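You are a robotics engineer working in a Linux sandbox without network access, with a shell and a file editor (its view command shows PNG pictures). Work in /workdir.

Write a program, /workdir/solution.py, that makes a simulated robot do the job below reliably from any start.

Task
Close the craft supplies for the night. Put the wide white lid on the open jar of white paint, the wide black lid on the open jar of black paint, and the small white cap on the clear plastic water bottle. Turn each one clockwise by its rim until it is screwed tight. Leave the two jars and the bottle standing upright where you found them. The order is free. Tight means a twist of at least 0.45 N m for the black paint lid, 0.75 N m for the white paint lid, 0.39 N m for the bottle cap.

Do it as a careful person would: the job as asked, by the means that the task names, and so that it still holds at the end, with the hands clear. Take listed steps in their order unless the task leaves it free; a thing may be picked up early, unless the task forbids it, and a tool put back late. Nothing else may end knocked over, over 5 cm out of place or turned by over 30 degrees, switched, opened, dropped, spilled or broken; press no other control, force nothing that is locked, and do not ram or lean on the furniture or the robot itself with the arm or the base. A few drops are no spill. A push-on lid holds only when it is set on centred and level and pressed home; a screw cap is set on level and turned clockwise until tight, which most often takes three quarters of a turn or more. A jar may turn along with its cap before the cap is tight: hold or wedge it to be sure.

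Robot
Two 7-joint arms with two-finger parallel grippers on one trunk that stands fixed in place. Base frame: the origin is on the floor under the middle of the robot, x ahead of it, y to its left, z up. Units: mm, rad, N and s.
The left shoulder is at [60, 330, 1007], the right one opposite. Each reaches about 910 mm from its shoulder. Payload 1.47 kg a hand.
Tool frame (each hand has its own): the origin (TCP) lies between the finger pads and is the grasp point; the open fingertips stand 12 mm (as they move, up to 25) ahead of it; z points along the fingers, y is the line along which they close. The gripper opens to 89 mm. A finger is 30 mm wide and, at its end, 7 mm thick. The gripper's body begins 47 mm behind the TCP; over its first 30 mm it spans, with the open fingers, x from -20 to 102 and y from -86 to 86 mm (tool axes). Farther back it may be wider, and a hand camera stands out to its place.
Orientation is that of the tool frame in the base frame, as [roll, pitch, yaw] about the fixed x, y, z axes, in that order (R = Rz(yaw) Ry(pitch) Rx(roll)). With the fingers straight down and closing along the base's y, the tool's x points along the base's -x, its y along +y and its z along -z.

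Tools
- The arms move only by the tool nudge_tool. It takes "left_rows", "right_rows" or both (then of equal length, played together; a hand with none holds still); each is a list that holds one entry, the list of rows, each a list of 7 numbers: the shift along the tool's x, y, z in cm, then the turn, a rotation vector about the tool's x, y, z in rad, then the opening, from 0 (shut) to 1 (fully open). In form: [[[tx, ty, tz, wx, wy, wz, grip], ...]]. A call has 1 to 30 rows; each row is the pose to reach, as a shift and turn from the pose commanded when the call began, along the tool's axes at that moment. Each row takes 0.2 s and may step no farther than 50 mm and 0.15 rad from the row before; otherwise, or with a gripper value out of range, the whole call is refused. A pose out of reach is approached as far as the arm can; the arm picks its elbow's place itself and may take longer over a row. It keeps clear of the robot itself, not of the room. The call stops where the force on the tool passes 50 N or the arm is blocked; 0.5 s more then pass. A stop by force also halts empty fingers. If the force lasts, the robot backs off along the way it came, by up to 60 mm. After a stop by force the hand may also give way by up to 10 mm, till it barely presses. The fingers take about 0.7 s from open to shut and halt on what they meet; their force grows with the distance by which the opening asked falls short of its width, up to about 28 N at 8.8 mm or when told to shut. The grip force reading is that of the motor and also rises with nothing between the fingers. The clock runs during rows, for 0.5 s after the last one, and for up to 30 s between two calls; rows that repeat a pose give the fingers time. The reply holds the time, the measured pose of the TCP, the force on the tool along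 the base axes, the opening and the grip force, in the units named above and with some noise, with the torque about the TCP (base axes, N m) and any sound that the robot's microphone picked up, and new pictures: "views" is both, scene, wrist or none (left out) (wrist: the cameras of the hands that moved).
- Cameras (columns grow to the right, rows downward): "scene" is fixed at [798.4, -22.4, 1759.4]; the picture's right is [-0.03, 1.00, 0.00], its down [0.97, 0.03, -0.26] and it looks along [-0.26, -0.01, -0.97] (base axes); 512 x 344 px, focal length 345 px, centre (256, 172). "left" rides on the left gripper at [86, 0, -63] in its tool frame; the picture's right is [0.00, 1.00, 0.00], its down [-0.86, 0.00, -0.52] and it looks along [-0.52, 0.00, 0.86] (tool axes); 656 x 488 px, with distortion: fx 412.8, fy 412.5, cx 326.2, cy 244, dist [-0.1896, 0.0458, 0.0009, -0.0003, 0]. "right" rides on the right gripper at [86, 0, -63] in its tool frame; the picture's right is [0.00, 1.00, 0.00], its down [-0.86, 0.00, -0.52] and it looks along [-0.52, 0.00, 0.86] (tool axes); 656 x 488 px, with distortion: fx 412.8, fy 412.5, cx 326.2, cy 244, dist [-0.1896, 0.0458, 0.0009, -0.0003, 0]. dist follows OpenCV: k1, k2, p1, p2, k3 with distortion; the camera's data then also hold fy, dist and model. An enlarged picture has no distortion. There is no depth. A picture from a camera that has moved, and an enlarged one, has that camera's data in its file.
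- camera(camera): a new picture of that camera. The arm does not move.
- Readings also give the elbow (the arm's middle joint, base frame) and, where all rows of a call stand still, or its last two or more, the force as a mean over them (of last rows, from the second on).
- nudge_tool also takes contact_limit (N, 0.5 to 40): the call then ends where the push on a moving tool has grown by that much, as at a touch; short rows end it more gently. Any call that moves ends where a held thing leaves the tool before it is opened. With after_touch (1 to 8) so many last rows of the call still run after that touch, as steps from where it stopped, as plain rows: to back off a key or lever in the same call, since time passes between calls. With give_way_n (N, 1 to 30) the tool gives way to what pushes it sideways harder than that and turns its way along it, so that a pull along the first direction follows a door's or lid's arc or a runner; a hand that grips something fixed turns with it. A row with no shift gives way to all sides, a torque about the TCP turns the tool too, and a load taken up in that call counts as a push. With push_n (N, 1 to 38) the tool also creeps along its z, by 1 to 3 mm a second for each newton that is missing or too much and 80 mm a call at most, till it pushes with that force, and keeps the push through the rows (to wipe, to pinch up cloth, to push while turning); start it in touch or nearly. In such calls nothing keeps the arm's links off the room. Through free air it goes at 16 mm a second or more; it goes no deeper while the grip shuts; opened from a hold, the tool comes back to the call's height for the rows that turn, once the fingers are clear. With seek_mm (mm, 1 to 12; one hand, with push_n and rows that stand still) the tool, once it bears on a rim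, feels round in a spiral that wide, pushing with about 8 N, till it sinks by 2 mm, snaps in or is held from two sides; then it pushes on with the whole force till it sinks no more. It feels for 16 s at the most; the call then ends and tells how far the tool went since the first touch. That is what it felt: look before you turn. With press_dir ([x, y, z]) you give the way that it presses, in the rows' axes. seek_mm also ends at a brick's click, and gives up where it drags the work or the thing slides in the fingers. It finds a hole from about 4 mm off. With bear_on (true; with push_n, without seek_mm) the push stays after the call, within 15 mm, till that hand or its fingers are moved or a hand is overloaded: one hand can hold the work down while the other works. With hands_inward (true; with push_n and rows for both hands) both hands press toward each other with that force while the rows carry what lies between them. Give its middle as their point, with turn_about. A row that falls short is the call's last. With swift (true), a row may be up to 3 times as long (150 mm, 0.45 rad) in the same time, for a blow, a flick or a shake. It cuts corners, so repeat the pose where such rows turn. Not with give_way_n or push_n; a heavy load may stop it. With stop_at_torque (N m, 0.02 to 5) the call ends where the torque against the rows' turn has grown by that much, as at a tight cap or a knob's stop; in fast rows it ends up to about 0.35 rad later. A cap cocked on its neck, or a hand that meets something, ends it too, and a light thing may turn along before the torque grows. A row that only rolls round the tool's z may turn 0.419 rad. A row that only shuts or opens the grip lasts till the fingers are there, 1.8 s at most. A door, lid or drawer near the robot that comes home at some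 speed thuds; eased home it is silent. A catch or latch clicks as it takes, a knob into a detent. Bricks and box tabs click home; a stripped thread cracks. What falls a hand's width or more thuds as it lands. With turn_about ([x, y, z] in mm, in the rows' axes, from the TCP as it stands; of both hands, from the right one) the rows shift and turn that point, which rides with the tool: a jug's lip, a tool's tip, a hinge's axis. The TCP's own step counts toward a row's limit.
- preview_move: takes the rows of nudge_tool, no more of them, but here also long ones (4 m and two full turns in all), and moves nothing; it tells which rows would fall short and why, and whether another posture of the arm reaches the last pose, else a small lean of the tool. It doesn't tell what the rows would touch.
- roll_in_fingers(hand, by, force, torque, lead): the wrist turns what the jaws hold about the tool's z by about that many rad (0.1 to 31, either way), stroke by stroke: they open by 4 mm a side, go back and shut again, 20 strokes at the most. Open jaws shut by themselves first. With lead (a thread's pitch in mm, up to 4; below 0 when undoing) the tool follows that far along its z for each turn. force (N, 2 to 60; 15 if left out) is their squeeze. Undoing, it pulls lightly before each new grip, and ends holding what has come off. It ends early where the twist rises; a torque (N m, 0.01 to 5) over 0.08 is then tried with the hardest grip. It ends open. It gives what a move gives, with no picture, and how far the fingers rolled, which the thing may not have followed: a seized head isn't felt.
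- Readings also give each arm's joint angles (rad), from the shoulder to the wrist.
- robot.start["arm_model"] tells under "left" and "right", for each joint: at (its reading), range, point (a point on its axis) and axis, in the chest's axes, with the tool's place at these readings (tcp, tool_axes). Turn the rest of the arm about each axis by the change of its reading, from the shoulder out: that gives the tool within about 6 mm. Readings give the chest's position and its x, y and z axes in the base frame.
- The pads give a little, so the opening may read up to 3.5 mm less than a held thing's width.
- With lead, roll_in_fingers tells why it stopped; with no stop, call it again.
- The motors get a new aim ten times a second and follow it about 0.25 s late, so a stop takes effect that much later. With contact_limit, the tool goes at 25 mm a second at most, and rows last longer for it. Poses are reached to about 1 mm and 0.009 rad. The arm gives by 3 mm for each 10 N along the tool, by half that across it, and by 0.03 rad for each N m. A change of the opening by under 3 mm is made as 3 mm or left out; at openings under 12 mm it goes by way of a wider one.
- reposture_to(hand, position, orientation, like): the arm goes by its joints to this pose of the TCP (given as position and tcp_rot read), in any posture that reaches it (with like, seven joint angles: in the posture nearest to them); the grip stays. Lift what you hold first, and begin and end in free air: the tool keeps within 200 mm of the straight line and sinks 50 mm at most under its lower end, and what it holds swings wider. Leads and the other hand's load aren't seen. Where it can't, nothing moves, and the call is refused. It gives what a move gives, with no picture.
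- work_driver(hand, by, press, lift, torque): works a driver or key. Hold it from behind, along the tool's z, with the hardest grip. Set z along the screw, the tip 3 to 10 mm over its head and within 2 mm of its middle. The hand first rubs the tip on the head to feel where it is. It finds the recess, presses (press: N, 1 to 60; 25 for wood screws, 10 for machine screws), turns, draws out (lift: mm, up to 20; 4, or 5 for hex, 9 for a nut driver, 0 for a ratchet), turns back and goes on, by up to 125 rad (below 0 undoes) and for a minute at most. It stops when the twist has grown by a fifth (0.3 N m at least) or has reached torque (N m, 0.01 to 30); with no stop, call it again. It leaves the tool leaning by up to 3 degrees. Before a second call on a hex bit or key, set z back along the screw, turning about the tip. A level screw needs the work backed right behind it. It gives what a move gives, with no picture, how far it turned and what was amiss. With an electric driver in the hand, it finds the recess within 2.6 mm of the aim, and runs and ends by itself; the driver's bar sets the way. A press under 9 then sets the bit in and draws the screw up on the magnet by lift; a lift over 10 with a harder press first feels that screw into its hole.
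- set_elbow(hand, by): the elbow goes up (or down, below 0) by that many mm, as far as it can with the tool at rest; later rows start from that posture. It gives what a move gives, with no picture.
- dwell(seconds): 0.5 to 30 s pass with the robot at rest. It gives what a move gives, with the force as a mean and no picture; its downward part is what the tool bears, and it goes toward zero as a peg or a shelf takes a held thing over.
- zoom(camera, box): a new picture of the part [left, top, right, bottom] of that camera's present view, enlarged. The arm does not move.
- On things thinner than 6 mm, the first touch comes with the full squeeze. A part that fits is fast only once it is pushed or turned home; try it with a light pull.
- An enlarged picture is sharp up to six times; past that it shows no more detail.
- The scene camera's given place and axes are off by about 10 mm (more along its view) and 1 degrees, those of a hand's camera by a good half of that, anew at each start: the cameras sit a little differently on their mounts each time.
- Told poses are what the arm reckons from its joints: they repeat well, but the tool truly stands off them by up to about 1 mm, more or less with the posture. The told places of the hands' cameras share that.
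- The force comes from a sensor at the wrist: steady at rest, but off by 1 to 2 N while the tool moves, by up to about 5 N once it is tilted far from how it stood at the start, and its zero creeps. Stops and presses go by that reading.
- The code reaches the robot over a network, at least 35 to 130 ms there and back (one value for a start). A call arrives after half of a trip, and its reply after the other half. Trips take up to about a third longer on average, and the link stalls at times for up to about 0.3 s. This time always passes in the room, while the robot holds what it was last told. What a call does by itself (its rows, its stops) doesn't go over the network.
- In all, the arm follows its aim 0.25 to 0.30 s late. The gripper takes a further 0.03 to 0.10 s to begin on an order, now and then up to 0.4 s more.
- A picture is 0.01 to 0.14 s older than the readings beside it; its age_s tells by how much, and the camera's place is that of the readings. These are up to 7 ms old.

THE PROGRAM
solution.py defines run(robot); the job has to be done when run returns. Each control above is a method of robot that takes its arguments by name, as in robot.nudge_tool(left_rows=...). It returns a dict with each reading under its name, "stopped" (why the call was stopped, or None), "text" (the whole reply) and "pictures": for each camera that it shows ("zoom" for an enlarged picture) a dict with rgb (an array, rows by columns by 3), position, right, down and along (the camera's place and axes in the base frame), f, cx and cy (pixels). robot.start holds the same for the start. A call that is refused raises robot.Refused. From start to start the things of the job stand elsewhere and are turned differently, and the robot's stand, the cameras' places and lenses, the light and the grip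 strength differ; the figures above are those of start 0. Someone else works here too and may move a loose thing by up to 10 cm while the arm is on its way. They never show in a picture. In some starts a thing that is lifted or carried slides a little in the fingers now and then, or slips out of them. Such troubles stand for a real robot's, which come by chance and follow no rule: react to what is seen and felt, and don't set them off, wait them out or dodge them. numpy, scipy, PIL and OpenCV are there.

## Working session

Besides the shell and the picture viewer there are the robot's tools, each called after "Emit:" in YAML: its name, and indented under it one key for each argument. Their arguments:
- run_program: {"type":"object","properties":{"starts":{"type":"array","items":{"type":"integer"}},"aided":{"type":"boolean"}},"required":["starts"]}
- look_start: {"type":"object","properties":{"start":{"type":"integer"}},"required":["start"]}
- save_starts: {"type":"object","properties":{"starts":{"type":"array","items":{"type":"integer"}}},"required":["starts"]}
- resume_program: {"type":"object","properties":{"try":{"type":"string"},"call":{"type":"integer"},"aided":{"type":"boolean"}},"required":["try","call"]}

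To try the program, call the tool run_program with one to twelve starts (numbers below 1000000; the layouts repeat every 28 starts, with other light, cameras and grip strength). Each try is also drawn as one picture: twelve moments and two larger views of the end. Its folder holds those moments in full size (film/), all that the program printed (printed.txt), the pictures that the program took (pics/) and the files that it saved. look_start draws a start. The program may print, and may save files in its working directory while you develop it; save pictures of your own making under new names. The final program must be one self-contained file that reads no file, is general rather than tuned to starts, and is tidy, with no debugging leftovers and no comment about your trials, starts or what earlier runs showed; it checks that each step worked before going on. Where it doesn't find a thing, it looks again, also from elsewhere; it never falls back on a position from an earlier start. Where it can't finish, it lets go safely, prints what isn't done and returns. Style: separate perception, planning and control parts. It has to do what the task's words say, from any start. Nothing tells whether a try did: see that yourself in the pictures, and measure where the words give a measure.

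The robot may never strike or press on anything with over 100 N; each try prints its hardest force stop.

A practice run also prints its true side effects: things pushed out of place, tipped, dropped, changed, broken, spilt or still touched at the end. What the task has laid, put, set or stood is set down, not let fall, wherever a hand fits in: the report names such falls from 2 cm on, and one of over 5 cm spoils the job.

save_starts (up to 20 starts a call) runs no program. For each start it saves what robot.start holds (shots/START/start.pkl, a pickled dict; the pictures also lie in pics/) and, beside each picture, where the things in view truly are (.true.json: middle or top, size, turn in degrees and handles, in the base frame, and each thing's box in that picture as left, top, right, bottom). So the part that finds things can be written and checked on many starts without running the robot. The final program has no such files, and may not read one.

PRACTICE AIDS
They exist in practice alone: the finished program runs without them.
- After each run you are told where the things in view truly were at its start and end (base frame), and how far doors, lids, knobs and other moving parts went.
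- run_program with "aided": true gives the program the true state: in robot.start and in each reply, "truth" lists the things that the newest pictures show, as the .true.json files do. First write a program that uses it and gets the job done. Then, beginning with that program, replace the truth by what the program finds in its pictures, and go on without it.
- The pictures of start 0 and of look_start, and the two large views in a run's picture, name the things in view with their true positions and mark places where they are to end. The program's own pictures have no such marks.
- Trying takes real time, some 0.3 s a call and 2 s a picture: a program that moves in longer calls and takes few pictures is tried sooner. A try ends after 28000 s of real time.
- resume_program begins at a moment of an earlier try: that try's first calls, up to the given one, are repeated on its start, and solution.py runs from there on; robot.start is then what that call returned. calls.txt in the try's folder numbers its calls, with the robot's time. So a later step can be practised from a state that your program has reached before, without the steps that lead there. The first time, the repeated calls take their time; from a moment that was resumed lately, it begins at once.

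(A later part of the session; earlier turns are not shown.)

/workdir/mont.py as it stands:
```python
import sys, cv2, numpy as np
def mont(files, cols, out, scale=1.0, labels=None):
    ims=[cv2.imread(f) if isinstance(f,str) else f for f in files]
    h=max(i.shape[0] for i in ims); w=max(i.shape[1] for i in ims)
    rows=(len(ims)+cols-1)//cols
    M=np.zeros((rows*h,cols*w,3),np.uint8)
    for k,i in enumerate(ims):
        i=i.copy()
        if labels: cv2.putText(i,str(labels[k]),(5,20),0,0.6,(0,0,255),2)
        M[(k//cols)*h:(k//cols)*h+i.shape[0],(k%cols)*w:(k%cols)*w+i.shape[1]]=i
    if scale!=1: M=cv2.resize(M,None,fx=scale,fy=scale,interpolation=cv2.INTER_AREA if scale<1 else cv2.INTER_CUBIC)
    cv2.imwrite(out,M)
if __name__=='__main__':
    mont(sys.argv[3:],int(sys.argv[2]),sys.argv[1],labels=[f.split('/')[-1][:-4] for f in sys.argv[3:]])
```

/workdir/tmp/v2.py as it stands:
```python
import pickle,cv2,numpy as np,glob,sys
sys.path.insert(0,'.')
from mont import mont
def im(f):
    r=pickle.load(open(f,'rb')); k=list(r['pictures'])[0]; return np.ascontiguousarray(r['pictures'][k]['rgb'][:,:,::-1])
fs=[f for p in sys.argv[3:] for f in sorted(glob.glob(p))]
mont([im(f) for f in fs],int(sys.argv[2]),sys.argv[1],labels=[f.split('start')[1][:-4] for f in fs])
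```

View /workdir/tmp/m.png

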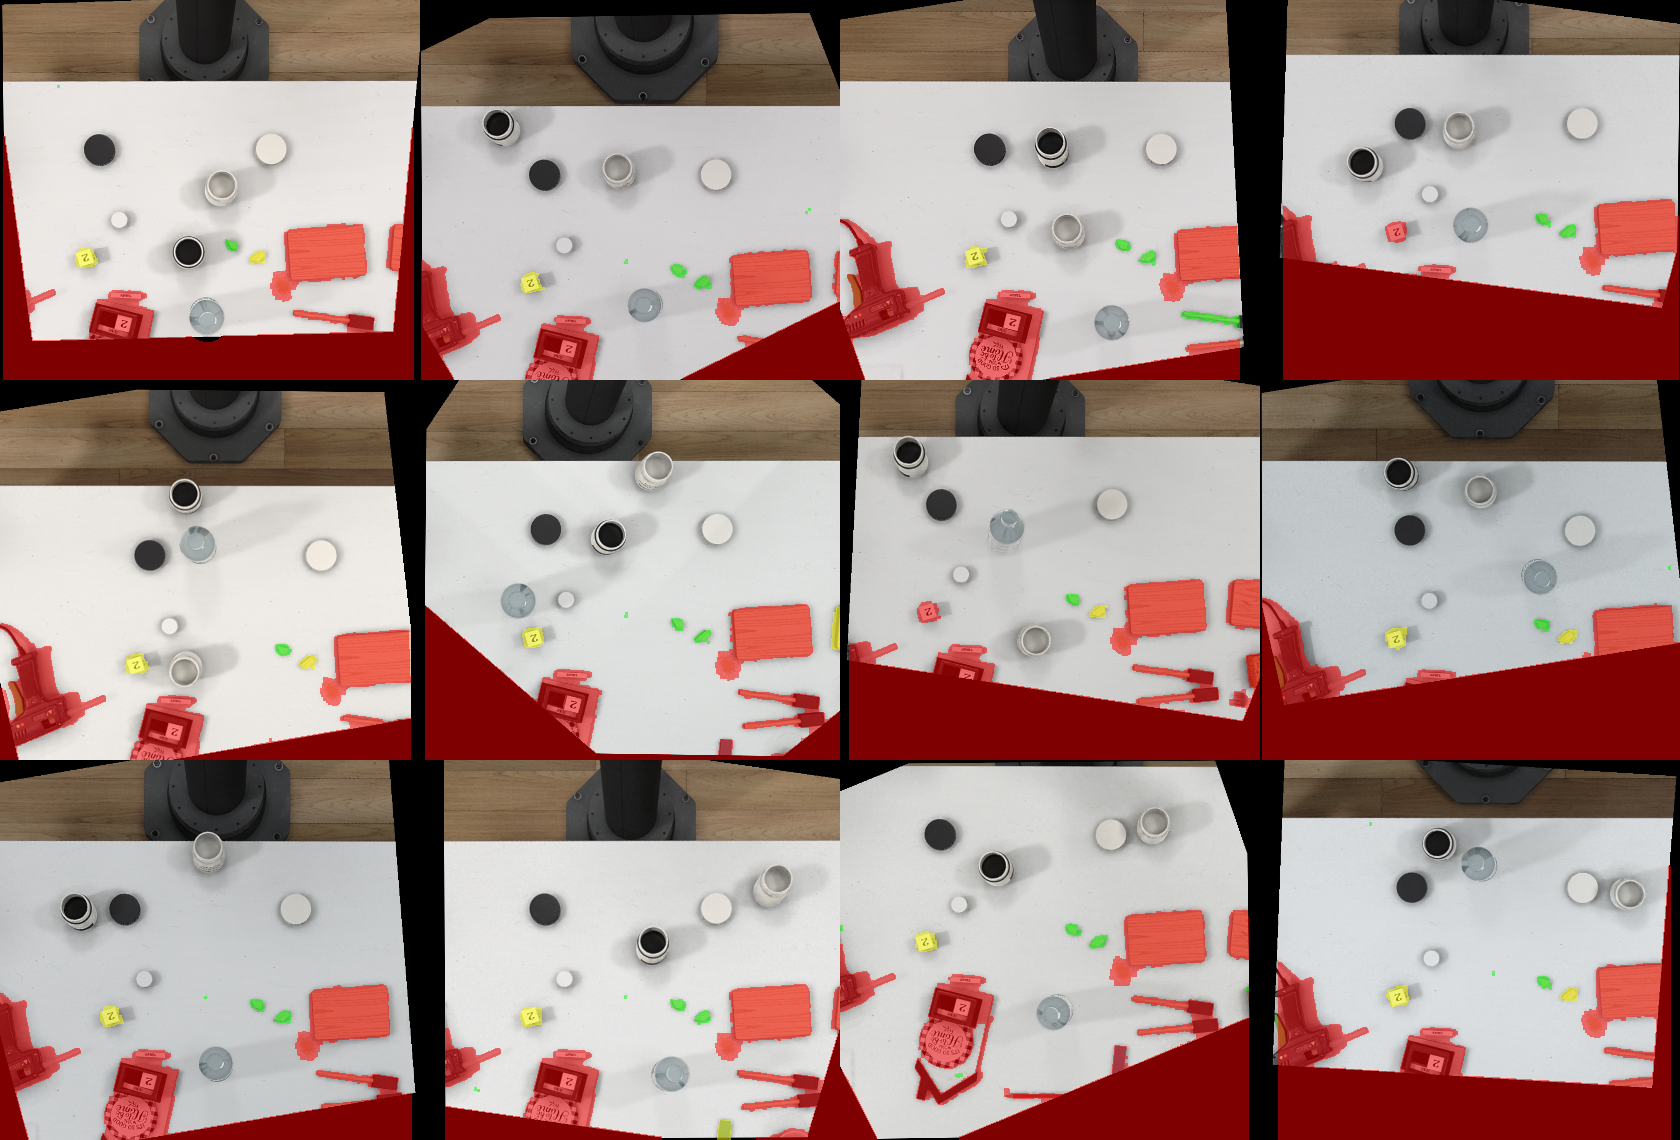

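```bash
cd /workdir && python3 tmp/v2.py tmp/m1.png 3 'runs/007_start3/*_hover.pkl' 'runs/007_start3/*_done.pkl' && grep -n -E "=====|inc|turn|held|TRUE" runs/007_start3/printed.txt | cut -c1-200 | sed -n 1,45p; ls runs/007_start3
```

```text
5:===== Job(container='black jar', lid='black lid', twist=0.45) right 84.99999999999999 [102.5  67.5] 110.0
7:held right t 16.7 [ 563.2 -216.8  794.3] [85.   23.19] F [0.5, 1.7, -0.8] T [0.03, 0.02, 0.04] w 61.1 gf 28.0 stop  []
9:      TRUE black paint jar [564.0, -205.0, 793.0] -12.0 0 [760.0, 826.0]
13:      TRUE black paint jar [564.0, -205.0, 793.0] -12.0 0 [760.0, 826.0]
14:      TRUE black paint lid [563.0, -206.0, 858.0] -30.0 0 [852.0, 865.0]
20:      TRUE black paint jar [564.0, -206.0, 793.0] -12.0 0 [760.0, 826.0]
21:      TRUE black paint lid [565.0, -206.0, 826.0] -30.0 0 [819.0, 833.0]
22: turn 35 tw 0.06 -0.02 depth 5.4 left t 37.2 [ 564.3 -205.2  846.3] [ 67.85 110.23] F [1.0, 0.3, 3.5] T [0.0, -0.01, 0.06] w 60.1 gf 27.8 stop  []
23:      TRUE black paint jar [564.0, -205.0, 793.0] -12.0 0 [760.0, 826.0]
24:      TRUE black paint lid [564.0, -205.0, 826.0] -65.0 0 [819.0, 832.0]
25: turn 70 tw 0.06 -0.03 depth 7.1 left t 44.7 [ 564.  -205.   844.6] [ 67.51 110.11] F [2.2, -0.5, 0.3] T [-0.02, 0.0, 0.06] w 60.9 gf 28.4 stop  []
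26: turn 105 tw 0.07 -0.04 depth 7.7 left t 51.9 [ 563.8 -205.3  844. ] [ 67.68 110.4 ] F [3.2, -0.5, 0.3] T [0.0, 0.0, 0.07] w 60.1 gf 27.7 stop  []
27: turn 140 tw 0.05 -0.01 depth 7.8 left t 59.3 [ 564.5 -205.4  843.9] [ 67.35 110.51] F [1.3, 0.9, 1.5] T [-0.03, -0.2, 0.05] w 60.5 gf 27.4 stop  []
28: turn 175 tw 0.05 -0.04 depth 8.4 left t 66.6 [ 563.7 -205.5  843.3] [ 67.61 110.63] F [2.7, -0.4, 0.4] T [-0.03, 0.03, 0.05] w 60.9 gf 27.8 stop  []
29:      TRUE black paint jar [564.0, -205.0, 793.0] -12.0 0 [760.0, 826.0]
30:      TRUE black paint lid [564.0, -205.0, 824.0] 155.0 0 [818.0, 831.0]
31: turn 210 tw 0.07 -0.04 depth 7.9 left t 73.9 [ 563.8 -205.2  843.8] [ 67.41 110.68] F [2.9, -1.5, 2.6] T [0.01, -0.05, 0.07] w 60.1 gf 27.6 stop  []
32: turn 244 tw 0.16 -0.12 depth 8.9 left t 81.9 [ 564.2 -205.3  842.8] [ 67.69 110.63] F [2.7, 0.6, 1.0] T [-0.01, -0.07, 0.16] w 60.5 gf 27.8 stop  []
33: turn 252 tw -0.38 0.42 depth 8.5 left t 88.2 [ 563.7 -206.1  843.2] [ 95.12 110.68] F [1.2, 0.3, 0.9] T [-0.03, 0.03, -0.38] w 60.9 gf 28.1 stop stopped in row 3 (left hand): the torque grew by th
34:      TRUE black paint jar [564.0, -206.0, 793.0] -12.0 0 [760.0, 826.0]
35:      TRUE black paint lid [564.0, -206.0, 823.0] 79.0 0 [817.0, 830.0]
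36:   inc 252.4 tw 0.01 -0.02 left t 89.5 [ 564.2 -206.1  843.2] [ 94.3  110.63] F [0.6, 0.3, 0.4] T [0.0, 0.01, 0.01] w 60.9 gf 27.8 stop  []
37:   inc 253.2 tw 0.40 -0.40 left t 90.7 [ 564.6 -206.2  843.2] [ 93.49 110.68] F [0.7, -0.3, 0.2] T [-0.03, 0.02, 0.4] w 60.9 gf 27.0 stop  []
38:   inc 254.5 tw 0.44 -0.47 left t 91.9 [ 564.6 -206.3  843. ] [ 92.2  110.68] F [-0.4, 0.0, 0.2] T [0.01, 0.04, 0.44] w 60.9 gf 28.2 stop  []
39:   inc 255.7 tw 0.50 -0.50 left t 93.1 [ 564.4 -206.1  842.9] [ 90.98 110.68] F [0.0, -0.1, 0.1] T [0.0, 0.02, 0.5] w 60.9 gf 28.0 stop  []
40:      TRUE black paint jar [565.0, -206.0, 793.0] -14.0 0 [760.0, 826.0]
41:      TRUE black paint lid [565.0, -206.0, 823.0] 74.0 0 [817.0, 830.0]
42:   inc 257.2 tw 0.55 -0.53 left t 94.3 [ 564.7 -206.3  842.9] [ 89.48 110.68] F [-0.5, -0.1, 0.1] T [0.01, 0.02, 0.55] w 60.9 gf 27.1 stop  []
43:   inc 258.6 tw 0.49 -0.54 left t 95.5 [ 564.3 -205.9  842.9] [ 88.11 110.68] F [0.1, 0.5, 0.2] T [0.01, 0.04, 0.49] w 60.9 gf 27.7 stop  []
44:   inc 260.2 tw 0.46 -0.45 left t 96.7 [ 564.5 -205.3  842.8] [ 86.5  110.63] F [1.4, 1.3, 0.0] T [-0.02, 0.01, 0.46] w 60.9 gf 28.2 stop  []
45:   inc 261.2 tw 0.53 -0.54 left t 97.9 [ 564.9 -205.8  842.9] [ 85.44 110.4 ] F [0.8, 2.5, 0.3] T [0.12, 0.03, 0.53] w 60.9 gf 27.9 stop  []
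46:      TRUE black paint jar [565.0, -205.0, 793.0] -17.0 0 [760.0, 826.0]
47:      TRUE black paint lid [565.0, -205.0, 823.0] 69.0 0 [817.0, 830.0]
48:   inc 262.8 tw 0.56 -0.57 left t 99.2 [ 564.7 -205.6  842.9] [ 83.85 110.68] F [1.0, 2.9, 0.0] T [0.14, 0.03, 0.56] w 60.9 gf 27.9 stop  []
49:   inc 264.4 tw 0.54 -0.53 left t 100.4 [ 564.  -205.4  843. ] [ 82.29 110.51] F [1.6, 0.8, 0.1] T [0.13, 0.13, 0.54] w 60.9 gf 27.5 stop  []
50:   inc 266.0 tw 0.51 -0.50 left t 101.6 [ 564.7 -205.8  843. ] [ 80.68 110.63] F [0.6, 1.1, 0.3] T [0.14, 0.07, 0.51] w 60.9 gf 27.8 stop  []
51:   inc 266.9 tw 0.62 -0.61 left t 102.8 [ 564.4 -205.4  843. ] [ 79.78 110.4 ] F [1.4, 1.4, 0.1] T [0.07, 0.05, 0.62] w 60.9 gf 27.3 stop  []
52:      TRUE black paint jar [565.0, -205.0, 793.0] -21.0 1 [760.0, 827.0]
53:      TRUE black paint lid [565.0, -205.0, 823.0] 63.0 1 [816.0, 830.0]
54:      TRUE black paint jar [564.0, -204.0, 793.0] -20.0 1 [760.0, 827.0]
55:      TRUE black paint lid [564.0, -204.0, 823.0] 64.0 1 [816.0, 830.0]
58:===== Job(container='white jar', lid='white lid', twist=0.75) right 70.0 [87.5 52.5] 110.0
60:held right t 132.6 [493.9 -33.9 794.9] [69.88 22.91] F [0.1, 2.2, -0.7] T [-0.03, -0.02, -0.1] w 60.5 gf 27.9 stop  []
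62:      TRUE white paint jar [498.0, -23.0, 793.0] 171.0 0 [760.0, 826.0]
66:      TRUE white paint jar [498.0, -23.0, 793.0] 171.0 0 [760.0, 826.0]
black jar_held.pkl
black jar_pre.pkl
black lid_done.pkl
black lid_hover.pkl
black lid_pre.pkl
bottle_held.pkl
bottle_pre.pkl
calls.txt
cap_done.pkl
cap_hover.pkl
cap_pre.pkl
film
film.png
pics
printed.txt
solution.py
white jar_held.pkl
white jar_pre.pkl
white lid_done.pkl
white lid_hover.pkl
white lid_pre.pkl
```

View /workdir/tmp/m1.png

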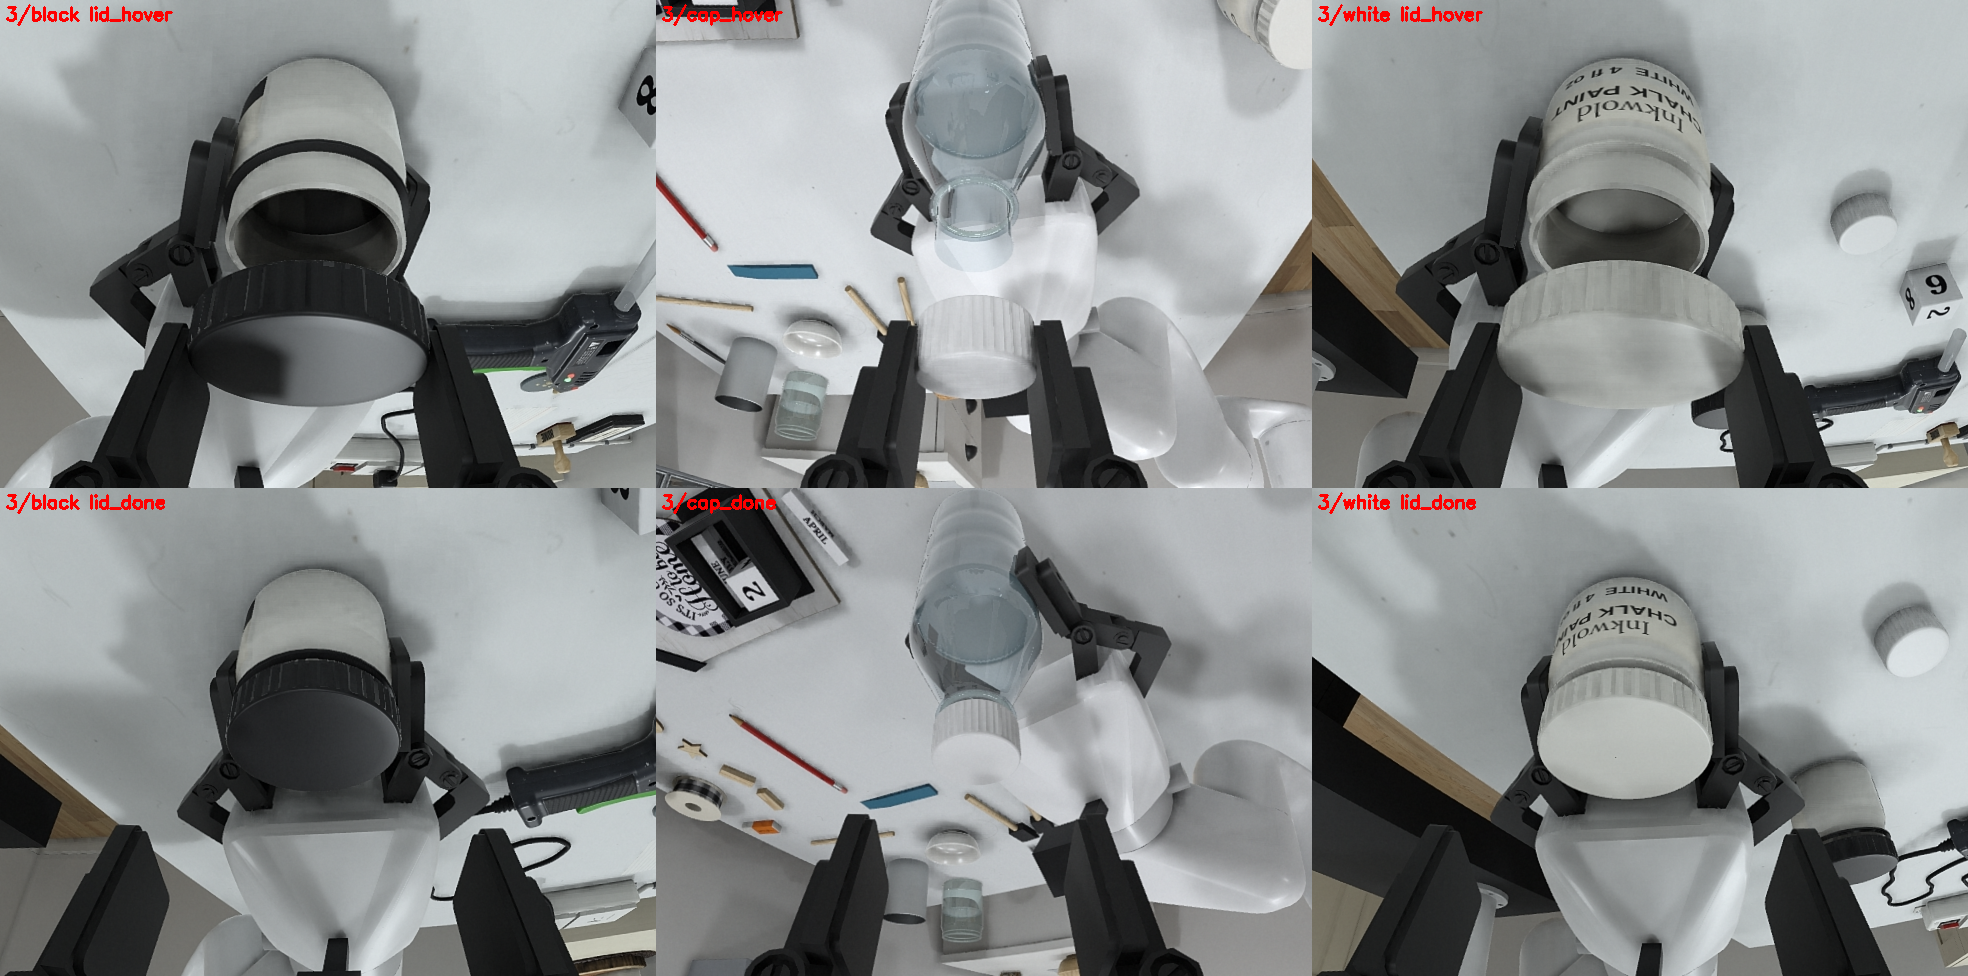

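```bash
cd /workdir && sed -n '15,21p;58,200p' runs/007_start3/printed.txt | grep -v "turn [0-9]* tw 0.0" | cut -c1-170 | grep -v "^\[" | awk 'NR<=100' | sed 's/stop  \[\]//' | grep -E "depth|inc|=====|jar|bottle \[|touch" | cut -c1-150
```

```text
touch left t 33.8 [ 564.5 -205.3  846.8] [102.91 110.28] F [0.1, 0.3, 0.6] T [0.03, -0.05, 0.02] w 60.1 gf 27.6 stop stopped in row 8 (left hand): the
depth 4.922273111665049
depth 5.022273111664958
      TRUE black paint jar [564.0, -206.0, 793.0] -12.0 0 [760.0, 826.0]
===== Job(container='white jar', lid='white lid', twist=0.75) right 70.0 [87.5 52.5] 110.0
      TRUE white paint jar [498.0, -23.0, 793.0] 171.0 0 [760.0, 826.0]
      TRUE white paint jar [498.0, -23.0, 793.0] 171.0 0 [760.0, 826.0]
touch left t 149.0 [498.2 -23.9 845.7] [ 87.31 110.11] F [-0.1, -0.1, 0.3] T [-0.01, -0.05, -0.01] w 60.1 gf 27.8 stop stopped in row 8 (left hand): t
depth 6.022273111664958
depth 6.122273111664981
      TRUE white paint jar [498.0, -23.0, 793.0] 171.0 0 [760.0, 826.0]
      TRUE white paint jar [498.0, -23.0, 793.0] 171.0 0 [760.0, 826.0]
      TRUE white paint jar [498.0, -23.0, 793.0] 171.0 0 [760.0, 826.0]
 turn 244 tw 0.16 -0.22 depth 9.8 left t 197.8 [498.4 -22.9 841.9] [ 52.57 110.  ] F [-1.1, 0.7, 0.4] T [-0.02, 0.01, 0.16] w 60.1 gf 27.4 
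 turn 252 tw -0.11 0.03 depth 10.5 left t 204.1 [497.9 -22.7 841.2] [ 79.42 110.11] F [-1.2, 1.3, 0.4] T [-0.02, 0.02, -0.11] w 60.9 gf 28.2 stop stop
      TRUE white paint jar [498.0, -23.0, 793.0] 170.0 0 [760.0, 826.0]
   inc 252.5 tw 0.25 -0.29 left t 205.4 [498.1 -22.7 841.2] [ 78.71 110.11] F [0.5, -0.6, 0.1] T [-0.07, -0.01, 0.25] w 60.9 gf 27.5 
   inc 253.4 tw 0.62 -0.69 left t 206.6 [498.6 -22.9 841.2] [ 77.82 110.11] F [-0.3, -0.4, 0.3] T [0.0, -0.01, 0.62] w 60.9 gf 27.9 
   inc 254.8 tw 0.66 -0.75 left t 207.8 [498.3 -22.8 841.2] [ 76.39 110.11] F [1.3, -0.6, 0.2] T [0.0, 0.0, 0.66] w 60.9 gf 27.5 
   inc 255.9 tw 0.75 -0.82 left t 209.0 [498.6 -23.1 841.2] [ 75.24 110.11] F [0.3, -0.7, 0.1] T [-0.02, 0.0, 0.75] w 60.9 gf 27.7 
      TRUE white paint jar [499.0, -23.0, 793.0] 169.0 0 [760.0, 826.0]
   inc 257.3 tw 0.81 -0.89 left t 210.2 [498.5 -22.9 841.2] [ 73.92 110.11] F [0.3, -0.5, 0.5] T [-0.01, -0.02, 0.81] w 60.9 gf 27.7 
   inc 258.6 tw 0.87 -0.98 left t 211.4 [498.3 -22.9 841.2] [ 72.63 110.17] F [1.9, -1.1, 0.2] T [0.01, 0.0, 0.87] w 60.9 gf 27.8 
   inc 260.1 tw 0.95 -1.05 left t 212.7 [498.5 -23.  841.2] [ 71.12 110.23] F [1.8, -0.8, 0.3] T [-0.02, -0.03, 0.95] w 60.9 gf 27.3 
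   inc 261.4 tw 1.00 -1.09 left t 213.8 [498.8 -23.2 841.2] [ 69.78 110.17] F [0.3, -0.5, 0.2] T [-0.02, 0.0, 1.0] w 60.9 gf 27.6 
      TRUE white paint jar [499.0, -23.0, 793.0] 169.0 0 [760.0, 826.0]
   inc 262.5 tw 1.06 -1.17 left t 215.1 [498.5 -23.  841.1] [ 68.71 110.23] F [1.3, -0.5, 0.2] T [0.0, 0.0, 1.06] w 60.9 gf 27.3 
   inc 264.2 tw 0.99 -1.07 left t 216.3 [498.8 -23.3 841.1] [ 67.02 110.28] F [0.3, -0.4, 0.3] T [-0.07, -0.09, 0.99] w 60.9 gf 27.8 
   inc 265.4 tw 1.03 -1.10 left t 217.5 [498.7 -22.4 841.1] [ 65.74 110.28] F [1.1, -1.1, 0.3] T [-0.04, -0.07, 1.03] w 60.9 gf 27.9 
   inc 266.8 tw 1.12 -1.20 left t 218.7 [498.5 -22.5 841.2] [ 64.41 110.28] F [1.8, -1.3, 0.2] T [-0.02, -0.02, 1.12] w 60.9 gf 26.9 
      TRUE white paint jar [498.0, -23.0, 793.0] 168.0 0 [760.0, 826.0]
      TRUE white paint jar [498.0, -23.0, 793.0] 170.0 0 [760.0, 826.0]
===== Job(container='bottle', lid='cap', twist=0.39) left -84.99999999999999 [ -97.5 -132.5] 110.0
      TRUE water bottle [683.0, -3.0, 854.0] 141.0 0 [760.0, 948.0]
      TRUE water bottle [683.0, -3.0, 854.0] 141.0 0 [760.0, 948.0]
touch right t 264.1 [683.2  -3.3 967.9] [-97.62 109.88] F [0.1, 1.1, 0.2] T [-0.07, 0.11, 0.01] w 31.5 gf 28.0 stop stopped in row 11 (right hand): th
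depth 9.330739274490952
depth 9.330739274490952
      TRUE water bottle [683.0, -3.0, 854.0] 141.0 0 [760.0, 948.0]
 turn 36 tw -0.03 -0.03 depth 9.7 right t 267.6 [683.1  -3.  967.5] [-133.01  110.  ] F [0.7, 1.7, 2.7] T [-0.06, 0.05, -0.03] w 31.5 gf 28.2 
      TRUE water bottle [683.0, -3.0, 854.0] 141.0 0 [760.0, 948.0]
 turn 70 tw -0.07 0.01 depth 11.6 right t 275.0 [682.9  -3.8 965.6] [-132.71  109.71] F [-0.1, 1.3, -0.4] T [-0.11, -0.08, -0.07] w 31.3 gf 27.1 
 turn 105 tw -0.04 -0.06 depth 11.8 right t 282.4 [683.1  -3.4 965.4] [-132.34  109.71] F [0.6, 1.2, -0.2] T [-0.11, -0.07, -0.04] w 31.3 gf 27.9 
 turn 140 tw -0.02 -0.05 depth 12.5 right t 290.0 [683.   -3.5 964.7] [-132.59  109.88] F [0.2, 1.3, -0.5] T [-0.1, -0.06, -0.02] w 31.5 gf 27.7 
 turn 175 tw -0.03 -0.04 depth 13.0 right t 297.2 [682.8  -3.4 964.2] [-132.49  109.71] F [0.8, 0.7, -0.3] T [-0.12, -0.04, -0.03] w 31.3 gf 27.6 
      TRUE water bottle [683.0, -3.0, 854.0] 141.0 0 [760.0, 948.0]
 turn 210 tw -0.04 -0.04 depth 13.2 right t 304.6 [682.7  -3.4 964. ] [-132.54  109.71] F [0.4, 0.6, -0.3] T [-0.11, -0.06, -0.04] w 31.3 gf 28.2 
 turn 252 tw -0.26 0.30 depth 13.5 right t 318.0 [682.7  -3.3 963.7] [-105.28  109.88] F [1.0, 1.0, 0.2] T [-0.08, 0.04, -0.26] w 31.3 gf 27.8 stop st
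      TRUE water bottle [683.0, -3.0, 854.0] 141.0 0 [760.0, 948.0]
   inc 252.9 tw 0.01 -0.00 right t 319.3 [682.7  -3.2 963.7] [-106.04  109.82] F [0.2, 0.7, -0.3] T [-0.1, 0.0, 0.01] w 31.3 gf 27.5 
   inc 253.8 tw 0.32 -0.32 right t 320.5 [682.   -3.2 963.8] [-106.93  109.82] F [-0.3, 0.8, -0.3] T [-0.09, 0.19, 0.32] w 31.3 gf 27.5 
   inc 255.2 tw 0.34 -0.35 right t 321.7 [682.4  -3.2 963.7] [-108.31  109.77] F [-0.8, 0.8, -0.3] T [-0.05, 0.13, 0.34] w 31.3 gf 28.0 
   inc 256.8 tw 0.35 -0.36 right t 322.9 [682.   -3.3 963.7] [-109.9  110. ] F [-1.2, 1.1, 0.0] T [0.03, 0.31, 0.35] w 31.5 gf 28.1 
      TRUE water bottle [682.0, -3.0, 854.0] 140.0 0 [760.0, 948.0]
   inc 258.1 tw 0.42 -0.44 right t 324.1 [682.1  -3.1 963.7] [-111.24  109.94] F [-1.9, 1.5, 0.1] T [0.19, 0.38, 0.42] w 31.5 gf 28.6 
   inc 259.4 tw 0.42 -0.45 right t 325.3 [682.2  -2.9 963.6] [-112.52  109.88] F [-2.1, 1.3, -0.5] T [0.17, 0.32, 0.42] w 31.3 gf 28.0 
   inc 260.6 tw 0.48 -0.50 right t 326.6 [682.4  -3.4 963.6] [-113.72  110.  ] F [-2.3, 1.7, -0.4] T [0.12, 0.27, 0.48] w 31.3 gf 28.4 
   inc 262.1 tw 0.50 -0.54 right t 327.7 [682.5  -3.1 963.6] [-115.25  109.94] F [-2.8, 1.4, -0.1] T [0.12, 0.24, 0.5] w 31.3 gf 27.9 
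      TRUE water bottle [683.0, -3.0, 854.0] 139.0 0 [760.0, 948.0]
   inc 263.4 tw 0.53 -0.57 right t 329.0 [682.2  -3.3 963.6] [-116.59  110.11] F [-2.3, 1.0, -0.1] T [0.12, 0.24, 0.53] w 31.3 gf 27.8 
   inc 264.9 tw 0.57 -0.60 right t 330.2 [682.4  -2.9 963.6] [-118.04  109.88] F [-2.4, 1.1, -0.1] T [0.17, 0.28, 0.57] w 31.3 gf 27.8 
   inc 266.1 tw 0.58 -0.61 right t 331.4 [682.5  -3.3 963.6] [-119.21  109.88] F [-2.3, 1.6, -0.4] T [0.09, 0.2, 0.58] w 31.3 gf 28.3 
   inc 267.6 tw 0.63 -0.66 right t 332.6 [682.5  -3.3 963.6] [-120.75  110.11] F [-2.9, 1.1, -0.4] T [-0.02, 0.21, 0.63] w 31.3 gf 28.5 
      TRUE water bottle [683.0, -3.0, 854.0] 139.0 0 [760.0, 948.0]
      TRUE water bottle [683.0, -3.0, 854.0] 140.0 0 [760.0, 948.0]
```

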